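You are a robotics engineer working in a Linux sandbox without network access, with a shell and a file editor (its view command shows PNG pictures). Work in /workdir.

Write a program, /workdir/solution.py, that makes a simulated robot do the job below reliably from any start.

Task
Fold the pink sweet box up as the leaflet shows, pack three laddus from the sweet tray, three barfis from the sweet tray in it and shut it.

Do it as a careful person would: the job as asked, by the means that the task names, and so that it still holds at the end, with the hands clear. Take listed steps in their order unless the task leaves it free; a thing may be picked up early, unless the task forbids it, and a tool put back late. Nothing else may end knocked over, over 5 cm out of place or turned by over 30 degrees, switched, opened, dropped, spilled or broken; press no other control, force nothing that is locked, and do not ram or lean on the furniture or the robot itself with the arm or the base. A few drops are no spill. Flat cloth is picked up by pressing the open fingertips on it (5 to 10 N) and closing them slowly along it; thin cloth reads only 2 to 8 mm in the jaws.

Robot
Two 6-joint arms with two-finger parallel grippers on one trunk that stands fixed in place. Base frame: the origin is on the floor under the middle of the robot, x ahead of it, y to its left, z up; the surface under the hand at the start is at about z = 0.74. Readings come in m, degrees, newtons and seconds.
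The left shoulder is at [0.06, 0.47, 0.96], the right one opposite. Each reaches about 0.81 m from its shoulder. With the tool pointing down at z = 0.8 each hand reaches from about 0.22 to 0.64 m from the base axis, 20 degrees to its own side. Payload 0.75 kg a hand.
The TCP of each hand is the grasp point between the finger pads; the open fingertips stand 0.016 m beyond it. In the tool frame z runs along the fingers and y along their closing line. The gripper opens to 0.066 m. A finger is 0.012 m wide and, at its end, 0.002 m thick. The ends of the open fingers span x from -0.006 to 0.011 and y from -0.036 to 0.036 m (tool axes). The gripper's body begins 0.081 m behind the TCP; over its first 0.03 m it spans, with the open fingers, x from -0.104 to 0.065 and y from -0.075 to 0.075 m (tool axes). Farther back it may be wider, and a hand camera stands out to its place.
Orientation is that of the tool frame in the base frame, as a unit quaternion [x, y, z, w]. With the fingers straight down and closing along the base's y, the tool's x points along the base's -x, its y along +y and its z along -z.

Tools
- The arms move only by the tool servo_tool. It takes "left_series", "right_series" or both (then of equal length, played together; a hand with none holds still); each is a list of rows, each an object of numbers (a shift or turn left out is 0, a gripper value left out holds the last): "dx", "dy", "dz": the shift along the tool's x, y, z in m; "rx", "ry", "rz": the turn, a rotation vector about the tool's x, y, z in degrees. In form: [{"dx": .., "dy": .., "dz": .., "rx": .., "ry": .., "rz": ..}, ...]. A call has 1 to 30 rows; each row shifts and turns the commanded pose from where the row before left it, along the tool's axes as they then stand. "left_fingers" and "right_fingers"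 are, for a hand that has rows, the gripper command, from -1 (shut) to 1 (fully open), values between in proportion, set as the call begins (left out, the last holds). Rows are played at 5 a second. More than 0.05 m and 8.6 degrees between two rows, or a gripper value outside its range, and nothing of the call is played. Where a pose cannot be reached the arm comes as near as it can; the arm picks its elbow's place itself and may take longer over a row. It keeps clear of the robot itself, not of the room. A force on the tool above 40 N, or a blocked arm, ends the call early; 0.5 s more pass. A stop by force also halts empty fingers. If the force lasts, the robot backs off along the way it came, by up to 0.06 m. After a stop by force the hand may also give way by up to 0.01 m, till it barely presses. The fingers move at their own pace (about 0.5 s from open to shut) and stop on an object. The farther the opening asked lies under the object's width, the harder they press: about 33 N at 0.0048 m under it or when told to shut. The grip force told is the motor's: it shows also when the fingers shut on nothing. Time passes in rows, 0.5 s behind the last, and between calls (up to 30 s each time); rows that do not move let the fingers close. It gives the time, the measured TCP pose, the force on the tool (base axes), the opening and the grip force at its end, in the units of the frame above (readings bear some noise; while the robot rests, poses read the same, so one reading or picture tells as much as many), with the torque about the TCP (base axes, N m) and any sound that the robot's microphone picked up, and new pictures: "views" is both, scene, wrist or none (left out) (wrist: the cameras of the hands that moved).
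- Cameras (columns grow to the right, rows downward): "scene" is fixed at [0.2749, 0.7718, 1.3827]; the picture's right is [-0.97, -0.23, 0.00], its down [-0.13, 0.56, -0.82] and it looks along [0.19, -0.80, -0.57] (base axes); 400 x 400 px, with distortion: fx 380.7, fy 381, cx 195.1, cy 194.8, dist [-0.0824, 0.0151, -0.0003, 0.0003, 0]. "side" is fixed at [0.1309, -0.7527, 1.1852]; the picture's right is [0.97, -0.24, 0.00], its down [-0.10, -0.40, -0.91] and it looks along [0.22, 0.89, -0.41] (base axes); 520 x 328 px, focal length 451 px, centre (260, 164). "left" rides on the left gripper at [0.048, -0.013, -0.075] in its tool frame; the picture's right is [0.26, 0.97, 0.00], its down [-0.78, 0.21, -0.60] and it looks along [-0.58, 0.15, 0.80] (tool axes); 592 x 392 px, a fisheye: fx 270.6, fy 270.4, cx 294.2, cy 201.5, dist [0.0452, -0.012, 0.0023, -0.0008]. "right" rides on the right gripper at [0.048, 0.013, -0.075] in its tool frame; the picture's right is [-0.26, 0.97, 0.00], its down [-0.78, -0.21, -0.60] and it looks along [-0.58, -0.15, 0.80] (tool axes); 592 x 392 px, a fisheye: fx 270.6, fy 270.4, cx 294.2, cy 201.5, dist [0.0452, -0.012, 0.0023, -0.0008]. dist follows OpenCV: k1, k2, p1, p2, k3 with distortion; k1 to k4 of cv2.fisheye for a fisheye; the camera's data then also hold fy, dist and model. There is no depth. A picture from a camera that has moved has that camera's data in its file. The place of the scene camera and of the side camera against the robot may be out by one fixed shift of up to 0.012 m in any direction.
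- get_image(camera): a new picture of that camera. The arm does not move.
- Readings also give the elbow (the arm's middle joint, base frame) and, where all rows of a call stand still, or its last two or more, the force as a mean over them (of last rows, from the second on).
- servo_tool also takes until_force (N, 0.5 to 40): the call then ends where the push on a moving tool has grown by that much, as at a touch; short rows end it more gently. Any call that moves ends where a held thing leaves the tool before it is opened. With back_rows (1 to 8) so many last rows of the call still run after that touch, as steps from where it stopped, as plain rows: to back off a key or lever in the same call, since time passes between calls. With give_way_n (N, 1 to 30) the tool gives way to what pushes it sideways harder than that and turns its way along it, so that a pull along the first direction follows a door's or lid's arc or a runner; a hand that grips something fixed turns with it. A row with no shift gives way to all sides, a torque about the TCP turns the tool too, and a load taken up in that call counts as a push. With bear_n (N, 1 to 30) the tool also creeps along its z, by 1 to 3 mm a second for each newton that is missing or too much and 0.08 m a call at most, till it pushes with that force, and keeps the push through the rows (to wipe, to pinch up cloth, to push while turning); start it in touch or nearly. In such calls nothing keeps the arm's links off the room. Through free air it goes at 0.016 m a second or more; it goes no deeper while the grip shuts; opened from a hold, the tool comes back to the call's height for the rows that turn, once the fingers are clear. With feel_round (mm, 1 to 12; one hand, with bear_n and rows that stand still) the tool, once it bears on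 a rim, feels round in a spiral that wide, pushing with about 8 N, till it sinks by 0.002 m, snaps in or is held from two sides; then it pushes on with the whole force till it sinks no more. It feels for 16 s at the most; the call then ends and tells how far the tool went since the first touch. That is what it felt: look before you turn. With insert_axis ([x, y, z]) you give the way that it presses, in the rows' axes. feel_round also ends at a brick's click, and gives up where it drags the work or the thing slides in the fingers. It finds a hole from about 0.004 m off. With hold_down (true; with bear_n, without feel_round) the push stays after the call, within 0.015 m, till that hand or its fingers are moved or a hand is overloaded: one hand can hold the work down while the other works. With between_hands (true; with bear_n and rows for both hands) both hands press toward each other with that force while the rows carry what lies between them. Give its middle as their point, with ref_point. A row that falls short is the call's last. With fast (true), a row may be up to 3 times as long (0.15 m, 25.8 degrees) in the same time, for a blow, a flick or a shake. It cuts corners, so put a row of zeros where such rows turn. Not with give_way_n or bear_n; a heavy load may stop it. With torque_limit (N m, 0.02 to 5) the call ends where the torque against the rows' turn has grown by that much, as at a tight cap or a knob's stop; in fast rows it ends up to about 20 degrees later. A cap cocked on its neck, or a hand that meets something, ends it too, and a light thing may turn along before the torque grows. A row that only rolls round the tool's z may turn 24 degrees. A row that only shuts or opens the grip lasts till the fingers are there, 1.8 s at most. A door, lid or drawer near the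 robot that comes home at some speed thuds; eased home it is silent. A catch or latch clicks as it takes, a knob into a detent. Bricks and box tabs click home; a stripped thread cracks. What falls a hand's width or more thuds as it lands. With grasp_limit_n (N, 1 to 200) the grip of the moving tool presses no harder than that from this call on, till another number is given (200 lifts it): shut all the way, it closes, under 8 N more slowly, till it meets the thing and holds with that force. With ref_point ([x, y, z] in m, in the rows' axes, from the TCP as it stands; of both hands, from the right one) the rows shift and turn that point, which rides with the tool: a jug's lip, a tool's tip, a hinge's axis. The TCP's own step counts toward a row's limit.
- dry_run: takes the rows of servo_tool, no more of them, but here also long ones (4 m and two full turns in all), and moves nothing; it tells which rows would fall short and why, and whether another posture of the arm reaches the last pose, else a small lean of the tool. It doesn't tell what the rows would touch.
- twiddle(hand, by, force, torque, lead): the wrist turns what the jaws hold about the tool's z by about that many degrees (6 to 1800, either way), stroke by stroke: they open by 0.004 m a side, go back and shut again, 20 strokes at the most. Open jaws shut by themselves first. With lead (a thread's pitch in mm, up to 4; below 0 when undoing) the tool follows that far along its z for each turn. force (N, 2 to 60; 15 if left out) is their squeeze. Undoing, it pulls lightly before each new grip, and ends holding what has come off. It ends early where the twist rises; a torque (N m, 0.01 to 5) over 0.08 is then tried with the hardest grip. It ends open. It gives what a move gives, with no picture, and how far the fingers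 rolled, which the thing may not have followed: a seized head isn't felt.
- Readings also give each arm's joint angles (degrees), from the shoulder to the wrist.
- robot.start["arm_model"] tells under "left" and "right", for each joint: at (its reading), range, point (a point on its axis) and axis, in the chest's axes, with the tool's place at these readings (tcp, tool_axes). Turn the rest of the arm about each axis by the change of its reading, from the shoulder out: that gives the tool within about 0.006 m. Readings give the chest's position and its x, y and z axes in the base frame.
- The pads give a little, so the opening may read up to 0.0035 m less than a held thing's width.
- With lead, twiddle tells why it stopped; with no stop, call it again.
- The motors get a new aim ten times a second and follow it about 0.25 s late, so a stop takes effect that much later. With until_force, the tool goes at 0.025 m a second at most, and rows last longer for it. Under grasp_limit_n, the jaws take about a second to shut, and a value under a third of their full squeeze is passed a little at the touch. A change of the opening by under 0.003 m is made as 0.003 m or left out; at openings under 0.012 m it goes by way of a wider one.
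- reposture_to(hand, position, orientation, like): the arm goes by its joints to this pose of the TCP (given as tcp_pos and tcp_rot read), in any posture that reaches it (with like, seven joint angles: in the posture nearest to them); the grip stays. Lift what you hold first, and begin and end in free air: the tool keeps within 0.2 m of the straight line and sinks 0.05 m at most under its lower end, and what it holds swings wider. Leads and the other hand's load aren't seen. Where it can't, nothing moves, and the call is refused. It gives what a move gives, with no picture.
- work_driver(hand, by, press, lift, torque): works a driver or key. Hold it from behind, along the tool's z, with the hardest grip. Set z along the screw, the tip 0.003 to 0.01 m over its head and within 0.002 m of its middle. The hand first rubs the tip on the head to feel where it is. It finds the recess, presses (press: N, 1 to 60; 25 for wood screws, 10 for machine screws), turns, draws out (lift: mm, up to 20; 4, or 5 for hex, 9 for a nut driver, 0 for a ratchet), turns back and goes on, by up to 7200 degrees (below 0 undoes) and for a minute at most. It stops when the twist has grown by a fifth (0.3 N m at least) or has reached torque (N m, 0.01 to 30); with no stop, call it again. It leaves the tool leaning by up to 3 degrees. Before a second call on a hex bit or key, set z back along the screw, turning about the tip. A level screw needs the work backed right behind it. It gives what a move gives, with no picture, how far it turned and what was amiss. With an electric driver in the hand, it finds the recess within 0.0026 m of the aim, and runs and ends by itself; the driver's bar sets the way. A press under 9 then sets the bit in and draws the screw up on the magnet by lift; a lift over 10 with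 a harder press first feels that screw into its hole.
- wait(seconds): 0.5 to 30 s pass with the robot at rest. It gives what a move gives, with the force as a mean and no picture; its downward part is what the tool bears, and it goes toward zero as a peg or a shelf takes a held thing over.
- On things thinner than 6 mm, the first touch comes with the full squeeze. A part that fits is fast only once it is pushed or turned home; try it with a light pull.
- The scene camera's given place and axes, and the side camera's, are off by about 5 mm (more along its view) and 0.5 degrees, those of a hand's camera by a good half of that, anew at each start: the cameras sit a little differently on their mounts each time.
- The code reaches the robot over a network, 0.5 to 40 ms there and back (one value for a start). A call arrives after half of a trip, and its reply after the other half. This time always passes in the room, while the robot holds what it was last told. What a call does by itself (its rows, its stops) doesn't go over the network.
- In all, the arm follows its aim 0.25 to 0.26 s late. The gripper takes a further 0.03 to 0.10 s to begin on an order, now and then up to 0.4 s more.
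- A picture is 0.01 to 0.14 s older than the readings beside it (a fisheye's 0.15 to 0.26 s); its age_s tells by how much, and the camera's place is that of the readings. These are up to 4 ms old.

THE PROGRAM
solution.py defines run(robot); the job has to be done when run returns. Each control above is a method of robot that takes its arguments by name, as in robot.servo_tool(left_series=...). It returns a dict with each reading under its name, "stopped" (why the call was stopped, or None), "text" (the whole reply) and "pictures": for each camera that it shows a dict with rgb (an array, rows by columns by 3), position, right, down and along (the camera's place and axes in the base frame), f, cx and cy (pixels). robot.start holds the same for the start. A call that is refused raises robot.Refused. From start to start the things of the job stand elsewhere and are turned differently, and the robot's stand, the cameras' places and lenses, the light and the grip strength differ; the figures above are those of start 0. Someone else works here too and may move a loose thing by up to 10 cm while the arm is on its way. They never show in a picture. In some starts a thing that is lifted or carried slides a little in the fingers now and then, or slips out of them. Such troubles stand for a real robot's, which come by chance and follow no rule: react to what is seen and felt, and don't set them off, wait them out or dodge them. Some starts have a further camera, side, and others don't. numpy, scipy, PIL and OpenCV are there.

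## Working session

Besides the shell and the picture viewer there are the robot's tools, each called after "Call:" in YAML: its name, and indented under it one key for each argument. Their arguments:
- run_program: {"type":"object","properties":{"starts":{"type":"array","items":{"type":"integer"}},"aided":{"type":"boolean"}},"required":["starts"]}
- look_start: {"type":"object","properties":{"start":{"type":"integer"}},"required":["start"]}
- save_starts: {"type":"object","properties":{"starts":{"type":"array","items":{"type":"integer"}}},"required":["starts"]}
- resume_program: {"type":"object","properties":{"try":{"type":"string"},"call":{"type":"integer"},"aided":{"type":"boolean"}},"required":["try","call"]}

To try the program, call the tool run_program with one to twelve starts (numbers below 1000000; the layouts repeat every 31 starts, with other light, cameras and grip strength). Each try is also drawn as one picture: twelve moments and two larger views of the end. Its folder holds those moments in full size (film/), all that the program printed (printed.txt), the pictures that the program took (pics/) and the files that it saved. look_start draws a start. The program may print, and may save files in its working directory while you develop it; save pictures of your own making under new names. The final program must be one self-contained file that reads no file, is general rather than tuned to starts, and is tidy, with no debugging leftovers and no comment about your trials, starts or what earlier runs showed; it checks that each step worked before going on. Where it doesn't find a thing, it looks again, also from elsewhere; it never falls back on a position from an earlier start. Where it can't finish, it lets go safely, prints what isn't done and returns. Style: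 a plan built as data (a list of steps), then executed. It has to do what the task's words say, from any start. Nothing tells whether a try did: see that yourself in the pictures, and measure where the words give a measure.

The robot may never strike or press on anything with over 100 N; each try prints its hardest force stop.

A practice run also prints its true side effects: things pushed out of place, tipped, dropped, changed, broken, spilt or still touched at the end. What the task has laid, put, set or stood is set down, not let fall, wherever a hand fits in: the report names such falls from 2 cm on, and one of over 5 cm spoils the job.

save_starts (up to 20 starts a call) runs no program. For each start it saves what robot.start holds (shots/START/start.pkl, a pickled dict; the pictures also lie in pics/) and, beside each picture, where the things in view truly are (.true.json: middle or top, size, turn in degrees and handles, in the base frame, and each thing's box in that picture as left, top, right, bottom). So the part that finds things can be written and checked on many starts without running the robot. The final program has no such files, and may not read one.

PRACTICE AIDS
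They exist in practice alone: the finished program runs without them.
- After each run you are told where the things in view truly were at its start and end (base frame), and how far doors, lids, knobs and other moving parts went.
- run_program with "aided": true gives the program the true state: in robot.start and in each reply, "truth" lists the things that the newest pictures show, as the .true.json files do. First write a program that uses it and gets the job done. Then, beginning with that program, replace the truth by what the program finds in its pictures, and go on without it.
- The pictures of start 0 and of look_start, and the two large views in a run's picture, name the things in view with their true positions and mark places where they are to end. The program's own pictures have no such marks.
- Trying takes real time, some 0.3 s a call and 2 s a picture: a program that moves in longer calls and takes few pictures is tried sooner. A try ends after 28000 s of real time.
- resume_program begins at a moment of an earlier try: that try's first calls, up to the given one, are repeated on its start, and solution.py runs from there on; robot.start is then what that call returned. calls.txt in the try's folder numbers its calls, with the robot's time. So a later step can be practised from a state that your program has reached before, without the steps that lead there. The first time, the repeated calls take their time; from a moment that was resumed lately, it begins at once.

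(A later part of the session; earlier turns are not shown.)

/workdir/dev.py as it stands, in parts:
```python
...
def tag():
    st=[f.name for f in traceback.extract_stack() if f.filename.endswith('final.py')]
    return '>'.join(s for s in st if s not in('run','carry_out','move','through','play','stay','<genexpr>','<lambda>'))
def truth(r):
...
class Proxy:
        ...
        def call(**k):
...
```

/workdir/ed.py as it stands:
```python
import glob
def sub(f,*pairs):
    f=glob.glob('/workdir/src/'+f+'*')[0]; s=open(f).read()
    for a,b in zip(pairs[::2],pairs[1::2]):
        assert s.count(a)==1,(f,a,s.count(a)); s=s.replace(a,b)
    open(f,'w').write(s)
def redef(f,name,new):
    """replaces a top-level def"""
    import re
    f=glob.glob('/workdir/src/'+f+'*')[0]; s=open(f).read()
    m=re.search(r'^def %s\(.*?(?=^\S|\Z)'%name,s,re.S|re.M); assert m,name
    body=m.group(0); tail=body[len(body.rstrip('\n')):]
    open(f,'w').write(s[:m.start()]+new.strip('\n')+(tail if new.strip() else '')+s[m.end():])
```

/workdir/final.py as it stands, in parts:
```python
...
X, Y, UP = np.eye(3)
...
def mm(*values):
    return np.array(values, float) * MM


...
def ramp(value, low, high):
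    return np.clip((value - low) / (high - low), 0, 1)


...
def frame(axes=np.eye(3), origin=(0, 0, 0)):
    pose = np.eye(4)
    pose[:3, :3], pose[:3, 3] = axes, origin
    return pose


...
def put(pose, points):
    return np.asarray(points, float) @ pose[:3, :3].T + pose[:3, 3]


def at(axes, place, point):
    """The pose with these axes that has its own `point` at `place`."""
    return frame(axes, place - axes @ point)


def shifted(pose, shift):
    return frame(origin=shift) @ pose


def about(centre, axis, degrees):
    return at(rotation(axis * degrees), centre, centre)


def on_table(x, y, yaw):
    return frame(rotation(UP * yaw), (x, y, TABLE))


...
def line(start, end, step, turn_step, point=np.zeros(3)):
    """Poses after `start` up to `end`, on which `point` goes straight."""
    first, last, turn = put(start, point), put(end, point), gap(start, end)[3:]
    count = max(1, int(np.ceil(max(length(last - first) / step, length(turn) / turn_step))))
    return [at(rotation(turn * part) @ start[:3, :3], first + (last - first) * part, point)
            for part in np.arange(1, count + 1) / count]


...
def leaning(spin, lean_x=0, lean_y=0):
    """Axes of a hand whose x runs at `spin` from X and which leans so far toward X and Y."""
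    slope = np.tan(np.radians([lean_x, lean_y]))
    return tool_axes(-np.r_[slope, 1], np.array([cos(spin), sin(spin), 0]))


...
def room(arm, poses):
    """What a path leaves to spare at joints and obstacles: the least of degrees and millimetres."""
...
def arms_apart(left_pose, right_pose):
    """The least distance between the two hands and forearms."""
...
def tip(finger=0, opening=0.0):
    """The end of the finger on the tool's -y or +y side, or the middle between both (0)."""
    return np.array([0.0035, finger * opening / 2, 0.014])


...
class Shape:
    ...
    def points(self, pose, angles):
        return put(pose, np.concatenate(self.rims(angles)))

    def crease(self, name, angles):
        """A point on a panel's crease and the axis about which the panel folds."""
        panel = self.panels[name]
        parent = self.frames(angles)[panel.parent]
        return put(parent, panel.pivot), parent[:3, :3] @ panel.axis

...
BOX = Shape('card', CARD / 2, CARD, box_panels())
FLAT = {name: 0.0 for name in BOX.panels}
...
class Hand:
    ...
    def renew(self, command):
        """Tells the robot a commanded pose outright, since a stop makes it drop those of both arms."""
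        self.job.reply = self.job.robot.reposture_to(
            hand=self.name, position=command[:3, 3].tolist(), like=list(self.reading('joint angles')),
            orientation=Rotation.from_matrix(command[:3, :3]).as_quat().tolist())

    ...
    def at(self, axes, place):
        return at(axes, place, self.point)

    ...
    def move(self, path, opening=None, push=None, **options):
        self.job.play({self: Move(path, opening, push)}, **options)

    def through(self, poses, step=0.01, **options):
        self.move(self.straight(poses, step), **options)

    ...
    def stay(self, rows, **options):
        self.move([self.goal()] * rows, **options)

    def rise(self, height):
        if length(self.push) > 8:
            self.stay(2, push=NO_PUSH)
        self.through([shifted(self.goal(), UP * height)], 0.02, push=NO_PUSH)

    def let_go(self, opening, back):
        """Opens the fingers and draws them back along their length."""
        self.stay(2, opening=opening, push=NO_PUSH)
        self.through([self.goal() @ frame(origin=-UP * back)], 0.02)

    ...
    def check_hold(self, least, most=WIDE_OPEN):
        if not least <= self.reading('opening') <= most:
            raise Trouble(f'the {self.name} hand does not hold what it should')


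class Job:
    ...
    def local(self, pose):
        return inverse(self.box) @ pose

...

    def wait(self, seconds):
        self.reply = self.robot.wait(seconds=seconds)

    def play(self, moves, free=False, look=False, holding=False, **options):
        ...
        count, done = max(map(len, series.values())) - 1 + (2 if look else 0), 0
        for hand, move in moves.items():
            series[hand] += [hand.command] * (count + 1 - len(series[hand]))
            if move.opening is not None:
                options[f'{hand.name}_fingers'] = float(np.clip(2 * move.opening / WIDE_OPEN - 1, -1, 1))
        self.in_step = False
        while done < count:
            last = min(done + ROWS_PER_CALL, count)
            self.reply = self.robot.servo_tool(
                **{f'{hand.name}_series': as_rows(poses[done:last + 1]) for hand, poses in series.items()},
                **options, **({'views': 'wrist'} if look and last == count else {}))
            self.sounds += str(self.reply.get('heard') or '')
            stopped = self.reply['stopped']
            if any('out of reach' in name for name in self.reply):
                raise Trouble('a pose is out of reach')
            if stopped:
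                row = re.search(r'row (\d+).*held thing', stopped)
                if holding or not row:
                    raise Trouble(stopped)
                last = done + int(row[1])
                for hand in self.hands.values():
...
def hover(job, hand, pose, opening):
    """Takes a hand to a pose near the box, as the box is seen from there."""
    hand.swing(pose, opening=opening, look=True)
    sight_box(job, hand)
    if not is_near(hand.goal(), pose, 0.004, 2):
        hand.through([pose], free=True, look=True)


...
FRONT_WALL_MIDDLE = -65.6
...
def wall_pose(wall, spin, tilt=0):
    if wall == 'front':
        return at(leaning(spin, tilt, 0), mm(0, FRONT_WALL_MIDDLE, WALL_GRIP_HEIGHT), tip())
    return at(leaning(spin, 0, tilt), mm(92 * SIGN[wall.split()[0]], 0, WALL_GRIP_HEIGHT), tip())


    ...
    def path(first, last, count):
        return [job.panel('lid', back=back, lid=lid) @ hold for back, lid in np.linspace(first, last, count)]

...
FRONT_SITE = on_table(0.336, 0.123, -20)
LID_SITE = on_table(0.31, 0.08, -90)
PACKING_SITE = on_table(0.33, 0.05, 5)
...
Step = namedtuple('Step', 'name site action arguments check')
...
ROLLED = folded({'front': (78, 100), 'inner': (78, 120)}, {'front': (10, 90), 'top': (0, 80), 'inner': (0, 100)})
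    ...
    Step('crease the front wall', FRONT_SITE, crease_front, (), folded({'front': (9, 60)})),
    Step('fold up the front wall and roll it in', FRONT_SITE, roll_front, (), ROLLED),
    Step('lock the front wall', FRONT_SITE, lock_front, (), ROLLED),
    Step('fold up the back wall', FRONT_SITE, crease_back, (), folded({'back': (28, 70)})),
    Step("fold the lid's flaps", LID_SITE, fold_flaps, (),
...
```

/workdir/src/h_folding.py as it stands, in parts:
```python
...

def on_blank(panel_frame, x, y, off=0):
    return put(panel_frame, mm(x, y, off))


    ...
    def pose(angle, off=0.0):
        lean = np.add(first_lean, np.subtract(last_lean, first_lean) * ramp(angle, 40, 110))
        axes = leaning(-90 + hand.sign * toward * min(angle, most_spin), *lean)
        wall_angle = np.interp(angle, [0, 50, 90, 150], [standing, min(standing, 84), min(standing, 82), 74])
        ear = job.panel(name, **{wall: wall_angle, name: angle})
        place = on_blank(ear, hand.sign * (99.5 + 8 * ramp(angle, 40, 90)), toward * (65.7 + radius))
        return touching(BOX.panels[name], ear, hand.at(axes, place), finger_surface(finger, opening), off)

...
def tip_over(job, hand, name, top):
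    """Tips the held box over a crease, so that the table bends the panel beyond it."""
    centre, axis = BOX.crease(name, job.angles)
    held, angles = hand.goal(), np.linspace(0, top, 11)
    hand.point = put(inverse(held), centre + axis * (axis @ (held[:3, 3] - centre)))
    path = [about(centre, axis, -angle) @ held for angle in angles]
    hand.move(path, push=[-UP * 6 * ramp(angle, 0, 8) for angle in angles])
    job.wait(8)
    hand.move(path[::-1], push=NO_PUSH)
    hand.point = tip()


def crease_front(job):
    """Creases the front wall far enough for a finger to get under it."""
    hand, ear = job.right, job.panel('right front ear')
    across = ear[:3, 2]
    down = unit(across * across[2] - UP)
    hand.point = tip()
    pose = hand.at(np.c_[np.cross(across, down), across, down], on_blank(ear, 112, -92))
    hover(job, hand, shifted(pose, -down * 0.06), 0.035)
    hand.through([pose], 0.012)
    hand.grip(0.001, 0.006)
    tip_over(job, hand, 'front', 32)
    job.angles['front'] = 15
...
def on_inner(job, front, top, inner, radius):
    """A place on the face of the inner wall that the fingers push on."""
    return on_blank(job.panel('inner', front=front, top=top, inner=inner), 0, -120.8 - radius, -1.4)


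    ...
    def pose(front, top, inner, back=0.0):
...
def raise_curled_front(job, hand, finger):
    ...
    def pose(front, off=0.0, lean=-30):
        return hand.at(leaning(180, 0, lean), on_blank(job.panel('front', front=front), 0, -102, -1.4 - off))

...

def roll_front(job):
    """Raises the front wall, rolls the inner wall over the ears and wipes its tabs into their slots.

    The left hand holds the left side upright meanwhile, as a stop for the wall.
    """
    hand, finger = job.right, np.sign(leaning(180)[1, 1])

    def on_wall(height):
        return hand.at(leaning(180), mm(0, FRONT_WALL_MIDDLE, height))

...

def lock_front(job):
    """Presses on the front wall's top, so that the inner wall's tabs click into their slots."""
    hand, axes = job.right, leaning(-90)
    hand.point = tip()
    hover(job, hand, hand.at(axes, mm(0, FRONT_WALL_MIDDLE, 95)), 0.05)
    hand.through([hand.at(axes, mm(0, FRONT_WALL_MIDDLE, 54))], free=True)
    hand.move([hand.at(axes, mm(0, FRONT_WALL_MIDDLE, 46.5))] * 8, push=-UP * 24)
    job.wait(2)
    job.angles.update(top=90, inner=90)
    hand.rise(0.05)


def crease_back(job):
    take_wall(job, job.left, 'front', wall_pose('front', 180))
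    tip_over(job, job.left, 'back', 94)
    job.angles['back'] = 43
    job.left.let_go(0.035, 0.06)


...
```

```bash
cd /workdir && cat $(./last)/log.txt | cut -c1-180
```

```text
207 508s check>inspect>watch>renew  
208 509s check>inspect>watch>renew  
209 510s check>inspect>watch L3 e-0.1,-0.6,-0.5 F-0,1,0 o65.9/0 R3 e-1.1,-0.5,-1.3 F1,2,-0 o65.9/0  
   fit_box (345,131,-23.9) err 1.6,5.4,0.1 m472 s0.85 fr 48/? top 44/43.7 in 42/63.8 1.4s
=== 12 fold up the front wall and roll it in @209
210 514s bring>shift_box>take_wall>hover>swing L14 e-1.4,1.3,2.3 F-4,1,1 o37.7/0  sR83 beR76 fr52 feL85 
    sight_box (344,132,-23.8) moved -0.6,0.3,0.1 err 1.0,5.7,0.2 m129 s0.83
211 517s bring>shift_box>take_wall L8 e1.0,1.4,-1.2 F4,-2,-1 o37.7/0  
212 518s bring>shift_box>take_wall>grip L3 e-0.0,1.1,-1.8 F4,-1,0 o1.9/33 [342,126,742,-24] sR89 feR86 
213 519s bring>shift_box L2 e0.4,3.1,-1.9 F4,-2,0 o1.9/33 [336,119,742,-20] 
214 520s bring>shift_box>let_go L2 e0.6,2.7,-1.7 F2,-1,-1 o30.0/0  sR83 feR82 
215 521s bring>shift_box>let_go L3 e0.2,2.3,-2.6 F-0,0,-1 o30.0/0  
216 525s bring>inspect>watch L15 e-0.5,-0.7,0.3 F3,0,-1 o65.9/0 R15 e-1.3,-1.3,-0.7 F0,2,-0 o65.9/0  
   fit_box (337,124,-20.5) err 0.8,5.3,-0.5 m498 s0.90 0.1s
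217 528s roll_front>take_wall>hover>swing L14 e0.2,1.4,-2.7 F-0,-0,2 o37.7/0  
    sight_box (337,123,-20.6) moved -0.2,-1.5,-0.1 err 0.5,3.7,-0.6 m64 s0.98
218 531s roll_front>take_wall L8 e-0.4,-0.5,-0.1 F-2,0,2 o37.7/0  
219 532s roll_front>take_wall>grip L3 e-0.2,-0.8,0.0 F-3,1,1 o1.9/33  sL92 feL89 
220 533s roll_front L2 e1.1,-0.6,-0.1 F0,-1,15 o1.9/32 [337,119,741,-21] 
221 535s roll_front>raise_curled_front>hover>swing R10 e-0.1,-0.1,-3.2 F-0,-2,1 o65.9/0 [336,119,741,-21] 
    sight_box (338,127,-20.7) moved 1.7,3.9,-0.1 err 2.3,7.6,0.3 m146 s0.86
222 537s roll_front>raise_curled_front>hover R3 e0.8,0.0,-0.5 F-1,-3,0 o65.9/0  
223 538s roll_front>raise_curled_front R6 e1.5,0.6,0.7 F-1,-3,1 o65.9/0  
224 540s roll_front>raise_curled_front R6 e3.2,-5.0,-4.8 F-0,-9,-0 o65.9/1 [338,121,741,-20] in62 top42 fr88 feR92 
225 541s roll_front>raise_curled_front R2 e5.8,-4.3,-5.2 F-0,-8,-1 o52.5/2 [340,124,741,-18] fr91 feR94 feL92 
226 542s roll_front R3 e6.3,-2.5,-4.3 F0,-2,2 o41.1/2 [342,126,741,-17] in76 fr86 feR89 
227 544s roll_front R2 e4.9,-2.3,-5.0 F0,-4,4 o38.5/1  in88 top44 
228 545s roll_front R2 e3.7,-1.7,-3.6 F-0,-2,6 o34.8/1 [341,125,741,-18] in95 top47 sR85 
229 546s roll_front R2 e2.0,-2.5,-6.3 F-1,-4,-0 o27.4/1 [340,124,742,-19] in99 fr88 top56 sR87 {'stopped': 'stopped in row 2 (right hand): the held thing left the tool; the command
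230 547s roll_front>renew [340,124,741,-19] 
231 548s roll_front>renew  top59 
232 549s roll_front R1 e0.8,-3.8,-8.8 F0,-3,2 o22.6/1 [340,123,741,-19] in102 top61 
233 551s roll_front R5 e0.4,-2.8,-9.9 F-0,-3,1 o8.1/33 [339,123,741,-20] fr90 in112 top68 feL90 
234 552s roll_front R2 e-0.1,-3.2,-9.8 F-1,-5,1 o12.6/1  in110 
235 553s roll_front R4 e-0.0,-2.7,-10.9 F1,5,-6 o10.4/3 [339,122,744,-20,t2] top66 
236 555s roll_front>grip R4 e0.4,-2.8,-10.5 F2,9,-1 o8.1/32 [339,123,744,-20,t2] in114 
237 556s roll_front R3 e-1.4,-4.4,-13.1 F1,7,5 o8.9/12 [338,122,741,-21] 
238 558s roll_front R5 e-1.3,-4.3,-7.4 F-1,-1,14 o8.9/11  
239 559s roll_front R3 e-1.9,-7.9,-19.6 F0,2,2 o31.8/1  in104 
240 560s roll_front>rise R2 e-0.9,2.2,-2.1 F0,6,-2 o31.8/1  in88 top58 fr87 
241 561s roll_front>rise R3 e-0.9,-0.4,-3.5 F-0,1,-2 o31.8/0 [338,122,741,-20] in67 top44 fr52 feR83 
242 562s roll_front>let_go L2 e0.9,-0.2,1.7 F-1,-0,-2 o24.8/0 [338,122,742,-20] sL83 beL70 feL85 
243 563s roll_front>let_go L3 e-0.5,0.3,-0.0 F2,0,-2 o24.8/0  
244 566s check>inspect>watch L13 e0.3,0.4,1.2 F0,-0,-2 o65.9/0 R13 e-1.0,0.4,0.3 F2,3,1 o65.9/0  
   fit_box (339,126,-20.4) err 0.6,4.4,-0.4 m498 s0.88 fr 49/? top 45/43.7 in 39/67.0 1.2s
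245 571s roll_front>take_wall>hover>swing L14 e-1.0,0.8,-1.1 F1,-1,2 o37.7/0  
    sight_box (337,125,-20.9) moved -1.8,-1.1,-0.5 err -1.1,3.3,-0.9 m57 s0.88
246 573s roll_front>take_wall L8 e-1.5,0.0,0.3 F-2,0,2 o37.7/0  
247 574s roll_front>take_wall>grip L3 e-0.2,-0.1,0.4 F-2,0,1 o1.9/34 [336,122,742,-21] sL92 feL89 
248 575s roll_front L2 e-0.2,0.0,0.0 F-0,1,17 o1.9/33 [336,122,741,-21] 
249 578s roll_front>raise_curled_front>hover>swing R10 e0.9,1.6,0.4 F-1,-0,0 o65.9/0  
    sight_box (340,130,-20.5) moved 3.4,4.4,0.4 err 4.3,7.7,0.5 m136 s0.85
250 579s roll_front>raise_curled_front>hover R3 e-2.3,-0.4,-0.5 F-1,-3,0 o65.9/0  
251 581s roll_front>raise_curled_front R6 e1.6,-0.8,0.2 F0,-3,1 o65.9/0  
252 582s roll_front>raise_curled_front R6 e3.0,-5.4,-4.8 F0,-10,1 o65.9/1 [337,123,742,-20] in65 top41 fr90 feR94 sR82 
253 584s roll_front>raise_curled_front R1 e6.7,-4.9,-5.2 F0,-8,-1 o52.5/2 [341,127,742,-18] 
254 585s roll_front R3 e7.2,-3.7,-5.6 F1,-3,2 o41.1/1 [342,129,741,-17] in78 fr87 feR89 
255 586s roll_front R2 e5.1,-2.7,-3.1 F1,-4,3 o38.1/1 [342,128,741,-17] in87 
256 587s roll_front R2 e4.3,-2.9,-2.8 F1,-3,5 o34.8/1 [342,128,741,-18] in96 top46 sR85 
257 589s roll_front R2 e2.9,-3.7,-5.7 F-0,-5,1 o26.6/2 [341,127,742,-18] in101 fr88 top54 sR86 {'stopped': 'stopped in row 2 (right hand): the held thing left the tool; the command
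258 590s roll_front>renew [341,126,741,-19] 
259 590s roll_front>renew  top56 
260 592s roll_front R1 e1.8,-5.2,-9.7 F0,-5,2 o22.9/1 [340,126,741,-19] in104 top60 
261 593s roll_front R5 e0.5,-4.6,-10.1 F0,-4,0 o8.1/33 [339,125,741,-20] fr90 in114 top66 
262 594s roll_front R2 e0.3,-4.9,-10.1 F-1,-4,-0 o12.6/1  in112 
263 596s roll_front R4 e0.5,-3.8,-9.3 F1,6,-6 o11.8/3 [339,124,744,-20,t1] top64 sR88 
264 598s roll_front>grip R4 e1.5,-4.1,-9.0 F1,6,-0 o8.5/20 [340,125,744,-19,t1] in115 
265 599s roll_front R3 e0.9,-4.6,-11.4 F0,6,7 o8.1/20 [339,125,741,-20] 
266 600s roll_front R5 e0.9,-4.1,-3.6 F1,-6,22 o8.1/20  
267 602s roll_front R3 e0.4,-9.0,-20.6 F1,1,5 o32.6/1  in105 
268 603s roll_front>rise R2 e0.8,2.3,1.4 F-0,2,-1 o32.6/0 [339,124,741,-20] in86 top55 fr86 
269 604s roll_front>rise R3 e0.7,-1.6,-4.0 F0,2,-2 o32.6/0  in68 top44 fr52 feR82 
270 605s roll_front>let_go L2 e1.1,0.4,1.3 F-1,-0,-2 o24.8/0 [339,124,742,-20] sL83 feL85 
271 606s roll_front>let_go L3 e1.0,-0.6,0.7 F1,-2,-2 o24.8/0  
272 609s check>inspect>watch L13 e-0.4,0.9,0.6 F0,-1,-1 o65.9/0 R13 e0.4,0.9,0.2 F2,2,-0 o65.9/0  
   fit_box (340,129,-20.1) err 0.6,4.8,-0.1 m444 s0.88 fr 48/? top 37/43.5 in 50/68.3 1.2s
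END 272 609s cpu 6 {'fr': 52, 'top': 44, 'in': 68, 'feL': 85, 'sL': 83, 'feR': 82, 'sR': 88, 'beL': 69, 'wL': 0, 'bk': 0, 'lid': 0, 'beR': 76, 'tk': 0, 'wR': 0}
```

```bash
cd /workdir && cat > /tmp/s2.py <<'E'
import sys; sys.path.insert(0,'/workdir')
from final import *
for site in [(.336,.123,-20),(.336,.09,-20),(.336,.07,-20),(.336,.05,-20),(.32,.06,-20),(.32,.06,-35),(.336,.05,-35),(.33,.03,-20)]:
    B=on_table(*site)
    r=[round(room('right',[B@at(leaning(180,0,l),mm(0,-65.6,10),tip())])) for l in (0,8,12,16,20,25)]
    held=wall_pose('front',180); c,ax=BOX.crease('back',FLAT)
    l=[round(room('left',[B@about(c,ax,-a)@held])) for a in (0,20,40,60,80,94)]
    print(site,r,l,round(room('right',[B@at(leaning(-90),mm(0,-65.6,z),tip()) for z in (95,46)])))
E
python /tmp/s2.py
```

```text
(0.336, 0.123, -20) [3, -15, -15, -15, -15, -15] [28, 30, 34, 42, 31, 17] 3
(0.336, 0.09, -20) [12, 3, -6, -15, -15, -15] [23, 32, 33, 40, 31, 19] 14
(0.336, 0.07, -20) [16, 9, 4, -4, -15, -15] [20, 32, 33, 39, 31, 20] 19
(0.336, 0.05, -20) [19, 13, 9, 5, -2, -15] [16, 30, 33, 37, 30, 21] 22
(0.32, 0.06, -20) [19, 13, 9, 4, -3, -15] [19, 33, 31, 40, 32, 21] 22
(0.32, 0.06, -35) [19, 13, 9, 4, -2, -15] [22, 32, 35, 32, 23, 13] 22
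(0.336, 0.05, -35) [20, 13, 9, 5, -1, -15] [19, 29, 32, 30, 21, 12] 22
(0.33, 0.03, -20) [23, 17, 14, 10, 6, -1] [13, 27, 32, 36, 29, 21] 26
```

```bash
cd /workdir
python - <<'E'
from ed import *
s=open('src/h_folding.py').read()
a=s.index("    hand.point = tip()\n    hand.move([on_wall(16)] * 5, opening=0)")
b=s.index("def lock_front")
s=s[:a]+'''    hand.point = tip()
    hand.move([on_wall(0)] * 5, opening=0)
    hand.check_hold(0.005, 0.012)
    job.angles.update({'front': 90, 'top': 80, 'inner': 100, 'left side': 88, 'right side': 88,
                       'left front ear': 89, 'right front ear': 89})
    job.left.let_go(0.025, 0.06)
    hand.move([job.local(place) @ on_wall(0) for place in line(job.box, site, 0.008, 2.5)])
    job.box = site
    hand.move([on_wall(lean) for lean in (0, 0, 4, 8, 12, 16, 16, 16)], push=[-UP * 15] * 8)
    hand.stay(3, opening=0.036)
    hand.let_go(0.036, 0.06)


'''+s[b:]
s=s.replace('''    def on_wall(height):
        return hand.at(leaning(180), mm(0, FRONT_WALL_MIDDLE, height))''','''    def on_wall(lean):
        return hand.at(leaning(180, 0, lean), mm(0, FRONT_WALL_MIDDLE, 22))''').replace("def roll_front(job):","def roll_front(job, site):")
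open('src/h_folding.py','w').write(s)
sub('j',"LID_SITE = ","WALL_SITE = on_table(0.33, 0.04, -20)\nLID_SITE = ","FRONT_SITE, roll_front, ()","FRONT_SITE, roll_front, (WALL_SITE,)","FRONT_SITE, lock_front","WALL_SITE, lock_front","FRONT_SITE, crease_back","WALL_SITE, crease_back")
E
./stub "tries=1,stop=16,load='058_start0/state_183.pkl',n=206,pre=lambda j:dev.ROLLED(j)"
```

```text
(no output)
```

Call:
resume_program:
  try: "058_start0"
  call: 206
  aided: true

```text
start 0: the program ran to its end; ended at 562 s after 33 calls; force stops 0; side effects: none; picture: runs/062_start0/film.png
truly, at the start (base frame, m): pink sweet box middle [0.381, 0.105, 0.741], turned -58.0 degrees; laddu middle [0.314, -0.228, 0.76], turned -97.0 degrees; pink sweet box inside top [0.383, 0.106, 0.743], turned -58.0 degrees; laddu middle [0.464, -0.22, 0.76], turned -177.0 degrees; laddu middle [0.389, -0.224, 0.76], turned -137.0 degrees; barfi middle [0.46, -0.144, 0.754], turned 89.0 degrees; barfi middle [0.385, -0.148, 0.754], turned 94.0 degrees; barfi middle [0.31, -0.152, 0.754], turned 99.0 degrees; sweet tray middle [0.387, -0.186, 0.747], turned 93.0 degrees; pink sweet box front wall middle [0.304, 0.056, 0.741], turned to -0.0 degrees (shut 90.0, open 0.0); pink sweet box wall top middle [0.282, 0.043, 0.741], turned to -0.0 degrees (shut 90.0, open 0.0); pink sweet box inner wall middle [0.26, 0.029, 0.741], turned to 0.0 degrees (shut 90.0, open 0.0); pink sweet box left front ear middle [0.241, 0.152, 0.741], turned to -0.0 degrees (shut 90.0, open 0.0); pink sweet box left side middle [0.321, 0.202, 0.741], turned to 0.0 degrees (shut 90.0, open 0.0); pink sweet box right front ear middle [0.362, -0.041, 0.741], turned to -0.0 degrees (shut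 90.0, open 0.0); pink sweet box right side middle [0.442, 0.008, 0.741], turned to 0.0 degrees (shut 90.0, open 0.0)
truly, at the end (base frame, m): pink sweet box middle [0.332, 0.04, 0.742], turned -20.0 degrees; laddu middle [0.312, -0.226, 0.76], turned -98.0 degrees; pink sweet box inside top [0.333, 0.041, 0.743], turned -20.0 degrees; laddu middle [0.462, -0.222, 0.76], turned -179.0 degrees; laddu middle [0.387, -0.224, 0.76], turned -138.0 degrees; barfi middle [0.46, -0.146, 0.754], turned 88.0 degrees; barfi middle [0.385, -0.148, 0.754], turned 93.0 degrees; barfi middle [0.31, -0.15, 0.754], turned 98.0 degrees; pink sweet box inner wall middle [0.307, -0.031, 0.791], turned to 67.5 degrees (shut 90.0, open 0.0); pink sweet box wall top middle [0.299, -0.051, 0.781], turned to 42.7 degrees (shut 90.0, open 0.0); pink sweet box right front ear middle [0.371, -0.048, 0.767], turned to 82.6 degrees (shut 90.0, open 0.0); pink sweet box front wall middle [0.304, -0.039, 0.759], turned to 52.2 degrees (shut 90.0, open 0.0); pink sweet box left lid wing middle [0.296, 0.245, 0.742], turned to 0.2 degrees (shut 90.0, open 0.0); pink sweet box left front ear middle [0.247, -0.002, 0.767], turned to 84.6 degrees (shut 90.0, open 0.0); pink sweet box left back ear middle [0.291, 0.132, 0.767], turned to 73.6 degrees (shut 90.0, open 0.0); pink sweet box lid middle [0.393, 0.207, 0.742], turned to -0.5 degrees (shut 90.0, open 0.0)
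truly, parts that move: pink sweet box front wall turns from 90 (shut) to 0 (open) degrees: -0 at the start, -0 to 90.6 on the way, 52.2 at the end; pink sweet box wall top turns from 90 (shut) to 0 (open) degrees: -0 at the start, -0 to 67 on the way, 42.7 at the end; pink sweet box inner wall turns from 90 (shut) to 0 (open) degrees: 0 at the start, 0 to 114.9 on the way, 67.5 at the end; pink sweet box left front ear turns from 90 (shut) to 0 (open) degrees: -0 at the start, -0 to 90.4 on the way, 84.6 at the end; pink sweet box left side turns from 90 (shut) to 0 (open) degrees: 0 at the start, 0 to 92 on the way, 91.9 at the end; pink sweet box right front ear turns from 90 (shut) to 0 (open) degrees: -0 at the start, -0 to 94.4 on the way, 82.6 at the end; pink sweet box right side turns from 90 (shut) to 0 (open) degrees: 0 at the start, 0 to 89.3 on the way, 87.3 at the end; pink sweet box left back ear turns from 90 (shut) to 0 (open) degrees: 73.3 at the start, 73.3 to 73.6 on the way, 73.6 at the end
Could not fold up the front wall and roll it in: it does not look right afterwards.
Not done: fold up the front wall and roll it in; lock the front wall; fold up the back wall; fold the lid's flaps; pack laddu number 1; pack laddu number 2; pack laddu number 3; pack barfi number 1; pack barfi number 2; pack barfi number 3; shut the box; put the tray back
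```

```bash
cd /workdir && tail -n +24 $(./last)/log.txt | cut -c1-180
```

```text
224 540s roll_front>raise_curled_front R5 e3.5,-5.7,-5.3 F-0,-8,-1 o65.9/0 [338,119,741,-20] in62 top41 fr89 feR93 
225 541s roll_front>raise_curled_front R1 e6.5,-5.4,-5.5 F0,-8,-1 o52.5/2 [341,122,742,-18] feR94 
226 542s roll_front R3 e7.5,-3.2,-4.8 F1,-2,2 o41.1/1 [343,124,741,-17] top44 in76 fr86 feR89 
227 544s roll_front R2 e5.1,-2.6,-5.0 F0,-3,4 o38.1/1  in87 
228 544s roll_front R2 e3.9,-1.8,-3.8 F-1,-2,5 o34.4/1  in94 top47 sR85 
229 546s roll_front R2 e2.5,-4.6,-8.4 F-0,-4,2 o29.6/1 [342,123,741,-18] fr88 in101 top56 
230 547s roll_front R1 e1.1,-4.7,-8.4 F-1,-1,2 o23.7/1 [341,122,741,-18] in102 top61 sR87 
231 549s roll_front R5 e-1.5,-5.4,-15.0 F-1,-5,-0 o8.1/33 [339,120,742,-20] fr90 in113 top67 
232 550s roll_front>let_go L2 e0.7,0.6,1.0 F1,1,-1 o24.8/0  
233 551s roll_front>let_go L3 e-0.4,0.2,0.1 F1,-0,-2 o24.8/0  
234 553s roll_front R11 e-2.2,-6.4,-11.4 F-0,5,-2 o8.1/33 [327,33,744,-19,t1] in115 top65 
235 556s roll_front R8 e0.2,1.0,-2.1 F-0,-8,11 o10.7/34 [333,40,748,-19,t6] in113 top67 
236 557s roll_front R3 e-0.4,-2.0,-9.3 F0,1,1 o35.9/1 [330,32,742,-20,t1] in91 fr87 top56 
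237 558s roll_front>let_go R2 e0.3,-1.2,-2.9 F-0,-0,-3 o36.3/2 [330,31,746,-20,t3] 
238 559s roll_front>let_go R3 e0.2,-0.1,0.2 F0,-6,-1 o36.6/3 [333,39,794,-20,t14] in87 fr85 top48 
239 562s check>inspect>watch L14 e-0.7,-0.0,0.6 F-0,1,-2 o65.9/0 R14 e-1.2,0.1,-0.4 F1,3,-0 o65.9/0 [332,40,742,-20] in68 top43 feR83 fr52 feL85 
   fit_box (333,43,-20.0) err 1.0,3.3,0.0 m465 s0.89 fr 50/52.2 top 24/42.7 in 64/67.5 1.2s
END 239 562s cpu 4 {'fr': 52, 'top': 43, 'in': 68, 'feL': 85, 'sL': 92, 'feR': 83, 'sR': 87, 'beL': 74, 'wL': 0, 'bk': 0, 'lid': 0, 'beR': 76, 'tk': 0, 'wR': 0}
```

```bash
cd /workdir
cat > /tmp/s1.py <<'E'
import sys; sys.path.insert(0,'/workdir')
from final import *
res=[]; c,ax=BOX.crease('back',FLAT); held=wall_pose('front',180)
ang={**FLAT,**{n:88 for n in FLAT if 'ear' in n or 'side' in n or n in('front','top','inner')}}
for site in product((.345,.365,.385),(.03,.05),(-25,-35,-45)):
    B=on_table(*site); P=BOX.points(B,ang)
    if P[:,0].max()>.62 or P[:,1].min()<-.085: continue
    tipr=room('left',[B@about(c,ax,-a)@held for a in range(0,95,10)]+[B@about(c,ax,-94)@held]); best=[]
    for lr in (15,25):
        R=at(leaning(180,lr,0),mm(0,-65.6,8),tip()); rr=room('right',[B@R])
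        for xl,spin,lx,ly in product((-60,),(-90,90),(-10,-20,-30),(0,15)):
            L=at(leaning(spin,lx,ly),mm(xl,-63,48),tip())
            r=room('left',[B@shifted(L,UP*.04),B@L])
            d=arms_apart(B@L,B@R)*1e3
            best.append((round(min(rr,r,(d-30)/2)),lr,spin,lx,ly,'R%d L%d d%d'%(rr,r,d)))
    best.sort(reverse=True); print(site,'tip',round(tipr),best[:2])
E
python /tmp/s1.py
```

```text
(0.345, 0.03, -25) tip 12 [(-3, 25, 90, -20, 0, 'R16 L4 d24'), (-3, 25, -90, -20, 0, 'R16 L4 d24')]
(0.345, 0.03, -35) tip 10 [(-3, 25, 90, -20, 0, 'R19 L4 d24'), (-3, 25, -90, -20, 0, 'R19 L4 d24')]
(0.345, 0.03, -45) tip 0 [(-3, 25, 90, -20, 0, 'R22 L4 d24'), (-3, 25, -90, -20, 0, 'R22 L4 d24')]
(0.345, 0.05, -25) tip 16 [(-3, 25, 90, -20, 0, 'R13 L4 d24'), (-3, 25, -90, -20, 0, 'R13 L4 d24')]
(0.345, 0.05, -35) tip 11 [(-3, 25, 90, -20, 0, 'R16 L4 d24'), (-3, 25, -90, -20, 0, 'R16 L4 d24')]
(0.345, 0.05, -45) tip 2 [(-3, 25, 90, -20, 0, 'R19 L4 d24'), (-3, 25, -90, -20, 0, 'R19 L4 d24')]
(0.365, 0.03, -25) tip 9 [(-3, 25, 90, -20, 0, 'R13 L4 d24'), (-3, 25, -90, -20, 0, 'R13 L4 d24')]
(0.365, 0.03, -35) tip 7 [(-3, 25, 90, -20, 0, 'R17 L4 d24'), (-3, 25, -90, -20, 0, 'R17 L4 d24')]
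(0.365, 0.03, -45) tip -5 [(-3, 25, 90, -20, 0, 'R20 L4 d24'), (-3, 25, -90, -20, 0, 'R20 L4 d24')]
(0.365, 0.05, -25) tip 14 [(-3, 25, 90, -20, 0, 'R10 L4 d24'), (-3, 25, -90, -20, 0, 'R10 L4 d24')]
(0.365, 0.05, -35) tip 8 [(-3, 25, 90, -20, 0, 'R14 L4 d24'), (-3, 25, -90, -20, 0, 'R14 L4 d24')]
(0.365, 0.05, -45) tip -3 [(-3, 25, 90, -20, 0, 'R17 L4 d24'), (-3, 25, -90, -20, 0, 'R17 L4 d24')]
(0.385, 0.03, -25) tip 6 [(0, 25, -90, -30, 15, 'R10 L0 d40'), (-1, 25, -90, -30, 0, 'R10 L-1 d44')]
(0.385, 0.03, -35) tip 3 [(0, 25, -90, -30, 0, 'R14 L0 d44'), (-1, 15, -90, -30, 0, 'R16 L0 d28')]
(0.385, 0.05, -25) tip 11 [(-2, 25, -90, -30, 15, 'R7 L-2 d40'), (-2, 25, -90, -30, 0, 'R7 L-1 d44')]
(0.385, 0.05, -35) tip 5 [(0, 25, -90, -30, 0, 'R11 L0 d44'), (-1, 15, -90, -30, 0, 'R13 L0 d28')]
```

```bash
cd /workdir && python - <<'E'
from ed import *
s=open('src/h_folding.py').read()
a=s.index("    hand.point = tip()\n    hand.move([on_wall(0)] * 5, opening=0)")
b=s.index("def crease_back")
s=s[:a]+'''    hand.point = tip()
    hand.move([hand.at(leaning(180), mm(ROLL_X, FRONT_WALL_MIDDLE, 20))] * 5, opening=0)
    hand.check_hold(0.005, 0.012)
    job.angles.update({'front': 90, 'top': 70, 'inner': 110, 'left side': 88, 'right side': 88,
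                       'left front ear': 89, 'right front ear': 89})
    job.left.let_go(0.025, 0.06)


def lock_front(job):
    """While the right hand holds the rolled wall lightly, the left one presses its tabs home."""
    left, right, axes = job.left, job.right, leaning(-90, -18, 0)
    left.point, job.sounds = tip(), ''
    hover(job, left, left.at(axes, mm(-74, -63.5, 90)), 0)
    left.through([left.at(axes, mm(-74, -63.5, 56))], free=True)
    right.stay(3, opening=0, grasp_limit_n=10)
    left.move([left.at(axes, mm(-74, -63.5, 47))] * 8, push=-UP * 24)
    right.stay(3, opening=0.05, grasp_limit_n=200)
    if 'click' not in job.sounds:
        left.stay(4, push=-UP * 29)
    right.let_go(0.05, 0.07)
    job.wait(3)
    job.angles.update(top=88, inner=92)
    left.rise(0.05)


def fold_front(job, site):
    """Rolls the front wall, takes the box by it to where both hands have room, and locks it."""
    hand = job.right
    roll_front(job)
    x, y, z = put(hand.pose(), hand.point)
    job.box = job.box @ frame(origin=Y * (y - FRONT_WALL_MIDDLE))
    route = line(job.box, site, 0.008, 2.5)
    hand.move([job.local(place) @ hand.at(leaning(180, lean), np.array([x, FRONT_WALL_MIDDLE, z]))
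               for place, lean in zip(route, 22 * ramp(np.linspace(0, 1, len(route)), 0.4, 1))])
    job.box = site
    lock_front(job)


'''+s[b:]
s=s.replace('''
    def on_wall(lean):
        return hand.at(leaning(180, 0, lean), mm(0, FRONT_WALL_MIDDLE, 22))

''','').replace("def roll_front(job, site):","def roll_front(job):")
s=s.replace("rolls the inner wall over the ears and wipes its tabs into their slots.","rolls the inner wall over the ears and keeps both pinched.")
s=s.replace("inner=inner), 0, -120.8 - radius","inner=inner), ROLL_X, -120.8 - radius").replace("front=front), 0, -102,","front=front), ROLL_X, -102,")
s=s.replace("folding\n\ndef on_blank","folding\n\nROLL_X = 15\n\n\ndef on_blank")
open('src/h_folding.py','w').write(s)
sub('j',"WALL_SITE = on_table(0.33, 0.04, -20)","WALL_SITE = on_table(0.345, 0.05, -28)","FRONT_SITE, roll_front, (WALL_SITE,)","FRONT_SITE, fold_front, (WALL_SITE,)","    Step('lock the front wall', WALL_SITE, lock_front, (), ROLLED),\n","")
sub('e',"""    def wait(self, seconds):
        self.reply = self.robot.wait(seconds=seconds)
""","""    def call(self, control, **arguments):
        self.reply = getattr(self.robot, control)(**arguments)
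        self.sounds += str(self.reply.get('heard') or '')

    def wait(self, seconds):
        self.call('wait', seconds=seconds)
""","""            self.reply = self.robot.servo_tool(
                **{""","""            self.call(
                'servo_tool', **{""","            self.sounds += str(self.reply.get('heard') or '')\n            stopped","            stopped",
"""        self.job.reply = self.job.robot.reposture_to(
            hand=self.name,""","""        self.job.call(
            'reposture_to', hand=self.name,""")
E
sed -i "s/'play','stay',/'play','stay','call',/" dev.py
./stub "tries=1,stop=15,load='058_start0/state_183.pkl',n=206,pre=lambda j:dev.ROLLED(j)"
```

```text
(no output)
```

Call:
resume_program:
  try: "058_start0"
  call: 206
  aided: true

```text
start 0: the program ran to its end; ended at 582 s after 42 calls; force stops 0; side effects: sw tray was pushed out of place; sweet box front is still touched; picture: runs/063_start0/film.png
truly, at the start (base frame, m): pink sweet box middle [0.381, 0.105, 0.741], turned -58.0 degrees; laddu middle [0.314, -0.228, 0.76], turned -97.0 degrees; pink sweet box inside top [0.383, 0.106, 0.743], turned -58.0 degrees; laddu middle [0.464, -0.22, 0.76], turned -177.0 degrees; laddu middle [0.389, -0.224, 0.76], turned -137.0 degrees; barfi middle [0.46, -0.144, 0.754], turned 89.0 degrees; barfi middle [0.385, -0.148, 0.754], turned 94.0 degrees; barfi middle [0.31, -0.152, 0.754], turned 99.0 degrees; sweet tray middle [0.387, -0.186, 0.747], turned 93.0 degrees; pink sweet box front wall middle [0.304, 0.056, 0.741], turned to -0.0 degrees (shut 90.0, open 0.0); pink sweet box wall top middle [0.282, 0.043, 0.741], turned to -0.0 degrees (shut 90.0, open 0.0); pink sweet box inner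 wall middle [0.26, 0.029, 0.741], turned to 0.0 degrees (shut 90.0, open 0.0); pink sweet box left front ear middle [0.241, 0.152, 0.741], turned to -0.0 degrees (shut 90.0, open 0.0); pink sweet box left side middle [0.321, 0.202, 0.741], turned to 0.0 degrees (shut 90.0, open 0.0); pink sweet box right front ear middle [0.362, -0.041, 0.741], turned to -0.0 degrees (shut 90.0, open 0.0); pink sweet box right side middle [0.442, 0.008, 0.741], turned to 0.0 degrees (shut 90.0, open 0.0)
truly, at the end (base frame, m): pink sweet box middle [0.301, -0.119, 0.751], turned -61.0 degrees; laddu middle [0.329, -0.342, 0.76], turned -71.0 degrees; pink sweet box inside top [0.302, -0.118, 0.752], turned -61.0 degrees; laddu middle [0.461, -0.27, 0.76], turned -151.0 degrees; laddu middle [0.395, -0.306, 0.76], turned -111.0 degrees; barfi middle [0.424, -0.204, 0.754], turned 115.0 degrees; barfi middle [0.358, -0.24, 0.754], turned 120.0 degrees; barfi middle [0.292, -0.275, 0.754], turned 125.0 degrees; pink sweet box right back ear middle [0.397, -0.143, 0.78], turned to 75.7 degrees (shut 90.0, open 0.0); pink sweet box left back ear middle [0.331, -0.021, 0.771], turned to 73.3 degrees (shut 90.0, open 0.0); pink sweet box back wall middle [0.381, -0.075, 0.75], turned to -0.1 degrees (shut 90.0, open 0.0); pink sweet box inner wall middle [0.24, -0.149, 0.8], turned to 68.7 degrees (shut 90.0, open 0.0); pink sweet box right side middle [0.346, -0.2, 0.779], turned to 83.6 degrees (shut 90.0, open 0.0); pink sweet box left side middle [0.255, -0.035, 0.767], turned to 83.5 degrees (shut 90.0, open 0.0); pink sweet box lid middle [0.457, -0.033, 0.749], turned to 0.0 degrees (shut 90.0, open 0.0); pink sweet box wall top middle [0.22, -0.16, 0.794], turned to 42.7 degrees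 (shut 90.0, open 0.0)
truly, parts that move: pink sweet box front wall turns from 90 (shut) to 0 (open) degrees: -0 at the start, -0 to 90.4 on the way, 60 at the end; pink sweet box wall top turns from 90 (shut) to 0 (open) degrees: -0 at the start, -0 to 67.1 on the way, 42.7 at the end; pink sweet box inner wall turns from 90 (shut) to 0 (open) degrees: 0 at the start, 0 to 116.7 on the way, 68.7 at the end; pink sweet box left front ear turns from 90 (shut) to 0 (open) degrees: -0 at the start, -0 to 90.5 on the way, 84.9 at the end; pink sweet box left side turns from 90 (shut) to 0 (open) degrees: 0 at the start, 0 to 92 on the way, 83.5 at the end; pink sweet box right front ear turns from 90 (shut) to 0 (open) degrees: -0 at the start, -0 to 93.3 on the way, 84.4 at the end; pink sweet box right side turns from 90 (shut) to 0 (open) degrees: 0 at the start, 0 to 89.4 on the way, 83.6 at the end; pink sweet box left back ear turns from 90 (shut) to 0 (open) degrees: 73.3 at the start, 73.3 to 73.3 on the way, 73.3 at the end
Could not fold up the front wall and roll it in: the box is not to be seen.
Not done: fold up the front wall and roll it in; fold up the back wall; fold the lid's flaps; pack laddu number 1; pack laddu number 2; pack laddu number 3; pack barfi number 1; pack barfi number 2; pack barfi number 3; shut the box; put the tray back
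```

```bash
cd /workdir && tail -n +24 $(./last)/log.txt | cut -c1-180
```

```text
224 540s fold_front>roll_front>raise_curled_front R6 e3.1,-5.1,-4.9 F-1,-9,0 o65.9/1 [338,118,741,-19] in62 top42 fr88 feR91 
225 541s fold_front>roll_front>raise_curled_front R1 e5.0,-4.8,-4.4 F-0,-7,-1 o52.5/2 [340,121,742,-18] fr90 feR93 
226 542s fold_front>roll_front R3 e6.1,-2.6,-4.0 F1,-2,3 o41.1/2 [342,123,741,-17] in76 fr87 feR89 
227 543s fold_front>roll_front R2 e4.3,-2.8,-3.8 F1,-3,4 o38.1/1 [341,123,741,-17] in88 top44 
228 544s fold_front>roll_front R2 e3.0,-2.0,-2.5 F1,-3,6 o34.8/2 [341,123,741,-18] in94 top47 sR85 
229 545s fold_front>roll_front R2 e2.6,-1.6,-2.1 F1,-2,6 o26.3/2 [340,122,741,-18] in102 fr88 top52 
230 546s fold_front>roll_front R1 e0.3,-4.6,-7.9 F-0,-3,2 o22.6/1 [340,121,741,-18] in105 top61 sR87 
231 548s fold_front>roll_front R5 e-2.5,-4.8,-12.4 F-1,-5,0 o8.1/33 [337,119,742,-20] fr90 in113 top67 
232 549s fold_front>roll_front>let_go L2 e1.1,-0.1,0.9 F-1,0,-2 o24.8/0  
233 550s fold_front>roll_front>let_go L3 e-0.3,-0.1,0.8 F2,-0,-2 o24.8/0  
234 561s fold_front R30 e215.5,943.7,-10.6 F9,14,-2 o15.5/33 [281,-110,745,-57,t1] in116 top63 
235 562s fold_front R30 e215.3,943.0,-10.5 F8,15,-0 o15.5/33 [280,-111,745,-57,t1] {'right hand out of reach, appro': "row 1 (row 1: the arm would meet the robot's body; short by 0
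!! TROUBLE a pose is out of reach fold_front
236 563s stand_back>renew  
237 564s stand_back>renew [283,-113,746,-57,t1] 
238 564s stand_back L2 e-1.0,0.3,-0.0 F1,0,-1 o24.8/0 [283,-112,746,-57,t1] 
239 566s stand_back>let_go L2 e-0.8,0.3,0.1 F-0,0,-0 o37.0/0  
240 567s stand_back>let_go L3 e0.2,1.2,0.2 F0,0,-2 o37.0/0 [283,-112,746,-56] 
241 568s stand_back R2 e2.9,1.7,1.4 F1,1,-1 o12.6/33 [284,-110,747,-55] 
242 569s stand_back>let_go R2 e2.2,1.1,1.4 F1,-2,0 o24.8/1 [283,-115,744,-58,t2] in106 top61 sL88 
243 571s stand_back>let_go R4 e1.0,0.0,1.6 F1,0,-1 o24.8/0 [301,-119,751,-61,t4] in69 top43 fr60 feR84 feL85 sR84 sL84 
244 574s inspect>watch L13 e0.3,-0.1,0.6 F-1,2,-2 o65.9/0 R13 e-2.1,-0.4,1.6 F0,1,-1 o65.5/0  
   fit_box (23132,61561,-20.4) err 22831.2,61680.4,40.6 m0 s0.00 0.1s
   fit_box (279,-124,-62.7) err -22.3,-5.4,-1.7 m191 s0.35 0.2s
   fit_box (449,-27,123.0) err 147.5,92.3,-176.0 m159 s0.27 0.1s
   fit_box (280,-93,-155.0) err -20.8,26.1,-94.0 m199 s0.27 0.1s
245 576s inspect>watch L6 e0.8,2.0,2.2 F0,1,-2 o65.9/0 R6 e-1.8,0.0,-1.7 F-0,-3,-2 o65.5/0  
   fit_box (23132,61561,-20.4) err 22831.2,61680.4,40.6 m0 s0.00 0.1s
   fit_box (281,-120,-63.9) err -20.4,-0.9,-2.9 m178 s0.34 0.1s
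   fit_box (441,-16,133.2) err 140.2,102.9,-165.8 m172 s0.27 0.1s
   fit_box (288,-91,-151.5) err -12.8,27.9,-90.5 m216 s0.35 0.1s
246 580s inspect>watch L8 e-0.6,0.5,-1.5 F-2,-1,-1 o65.9/0 R8 e0.6,-0.8,-1.4 F-1,-1,0 o65.5/0  
   fit_box (23132,61561,-20.4) err 22831.2,61680.4,40.6 m0 s0.00 0.1s
   fit_box (302,-115,-61.6) err 0.7,3.5,-0.6 m242 s0.45 0.1s
   fit_box (444,-28,124.6) err 143.2,91.3,-174.4 m99 s0.16 0.1s
   fit_box (286,-94,-158.2) err -14.5,25.2,-97.2 m185 s0.33 0.2s
!! TROUBLE the box is not to be seen inspect
247 581s stand_back L2 e0.3,0.1,-0.2 F-3,0,1 o65.9/0  
248 582s stand_back R2 e0.9,1.4,1.2 F-1,-3,0 o65.5/0  
END 248 582s cpu 10 {'fr': 60, 'top': 43, 'in': 69, 'feL': 85, 'sL': 84, 'feR': 84, 'sR': 84, 'beL': 73, 'wL': 0, 'bk': 0, 'lid': 0, 'beR': 76, 'tk': 0, 'wR': 0}
```

```bash
cd /workdir && python - <<'E'
from ed import *
sub('h',"x, y, z = put(hand.pose(), hand.point)\n    job.box = job.box @ frame(origin=Y * (y - FRONT_WALL_MIDDLE))","x, y, z = put(hand.pose(), hand.point) / MM\n    job.box = job.box @ frame(origin=mm(0, y - FRONT_WALL_MIDDLE, 0))","np.array([x, FRONT_WALL_MIDDLE, z])","mm(x, FRONT_WALL_MIDDLE, z)")
E
./stub "tries=1,stop=15,load='058_start0/state_183.pkl',n=206,pre=lambda j:dev.ROLLED(j)"
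```

```text
(no output)
```

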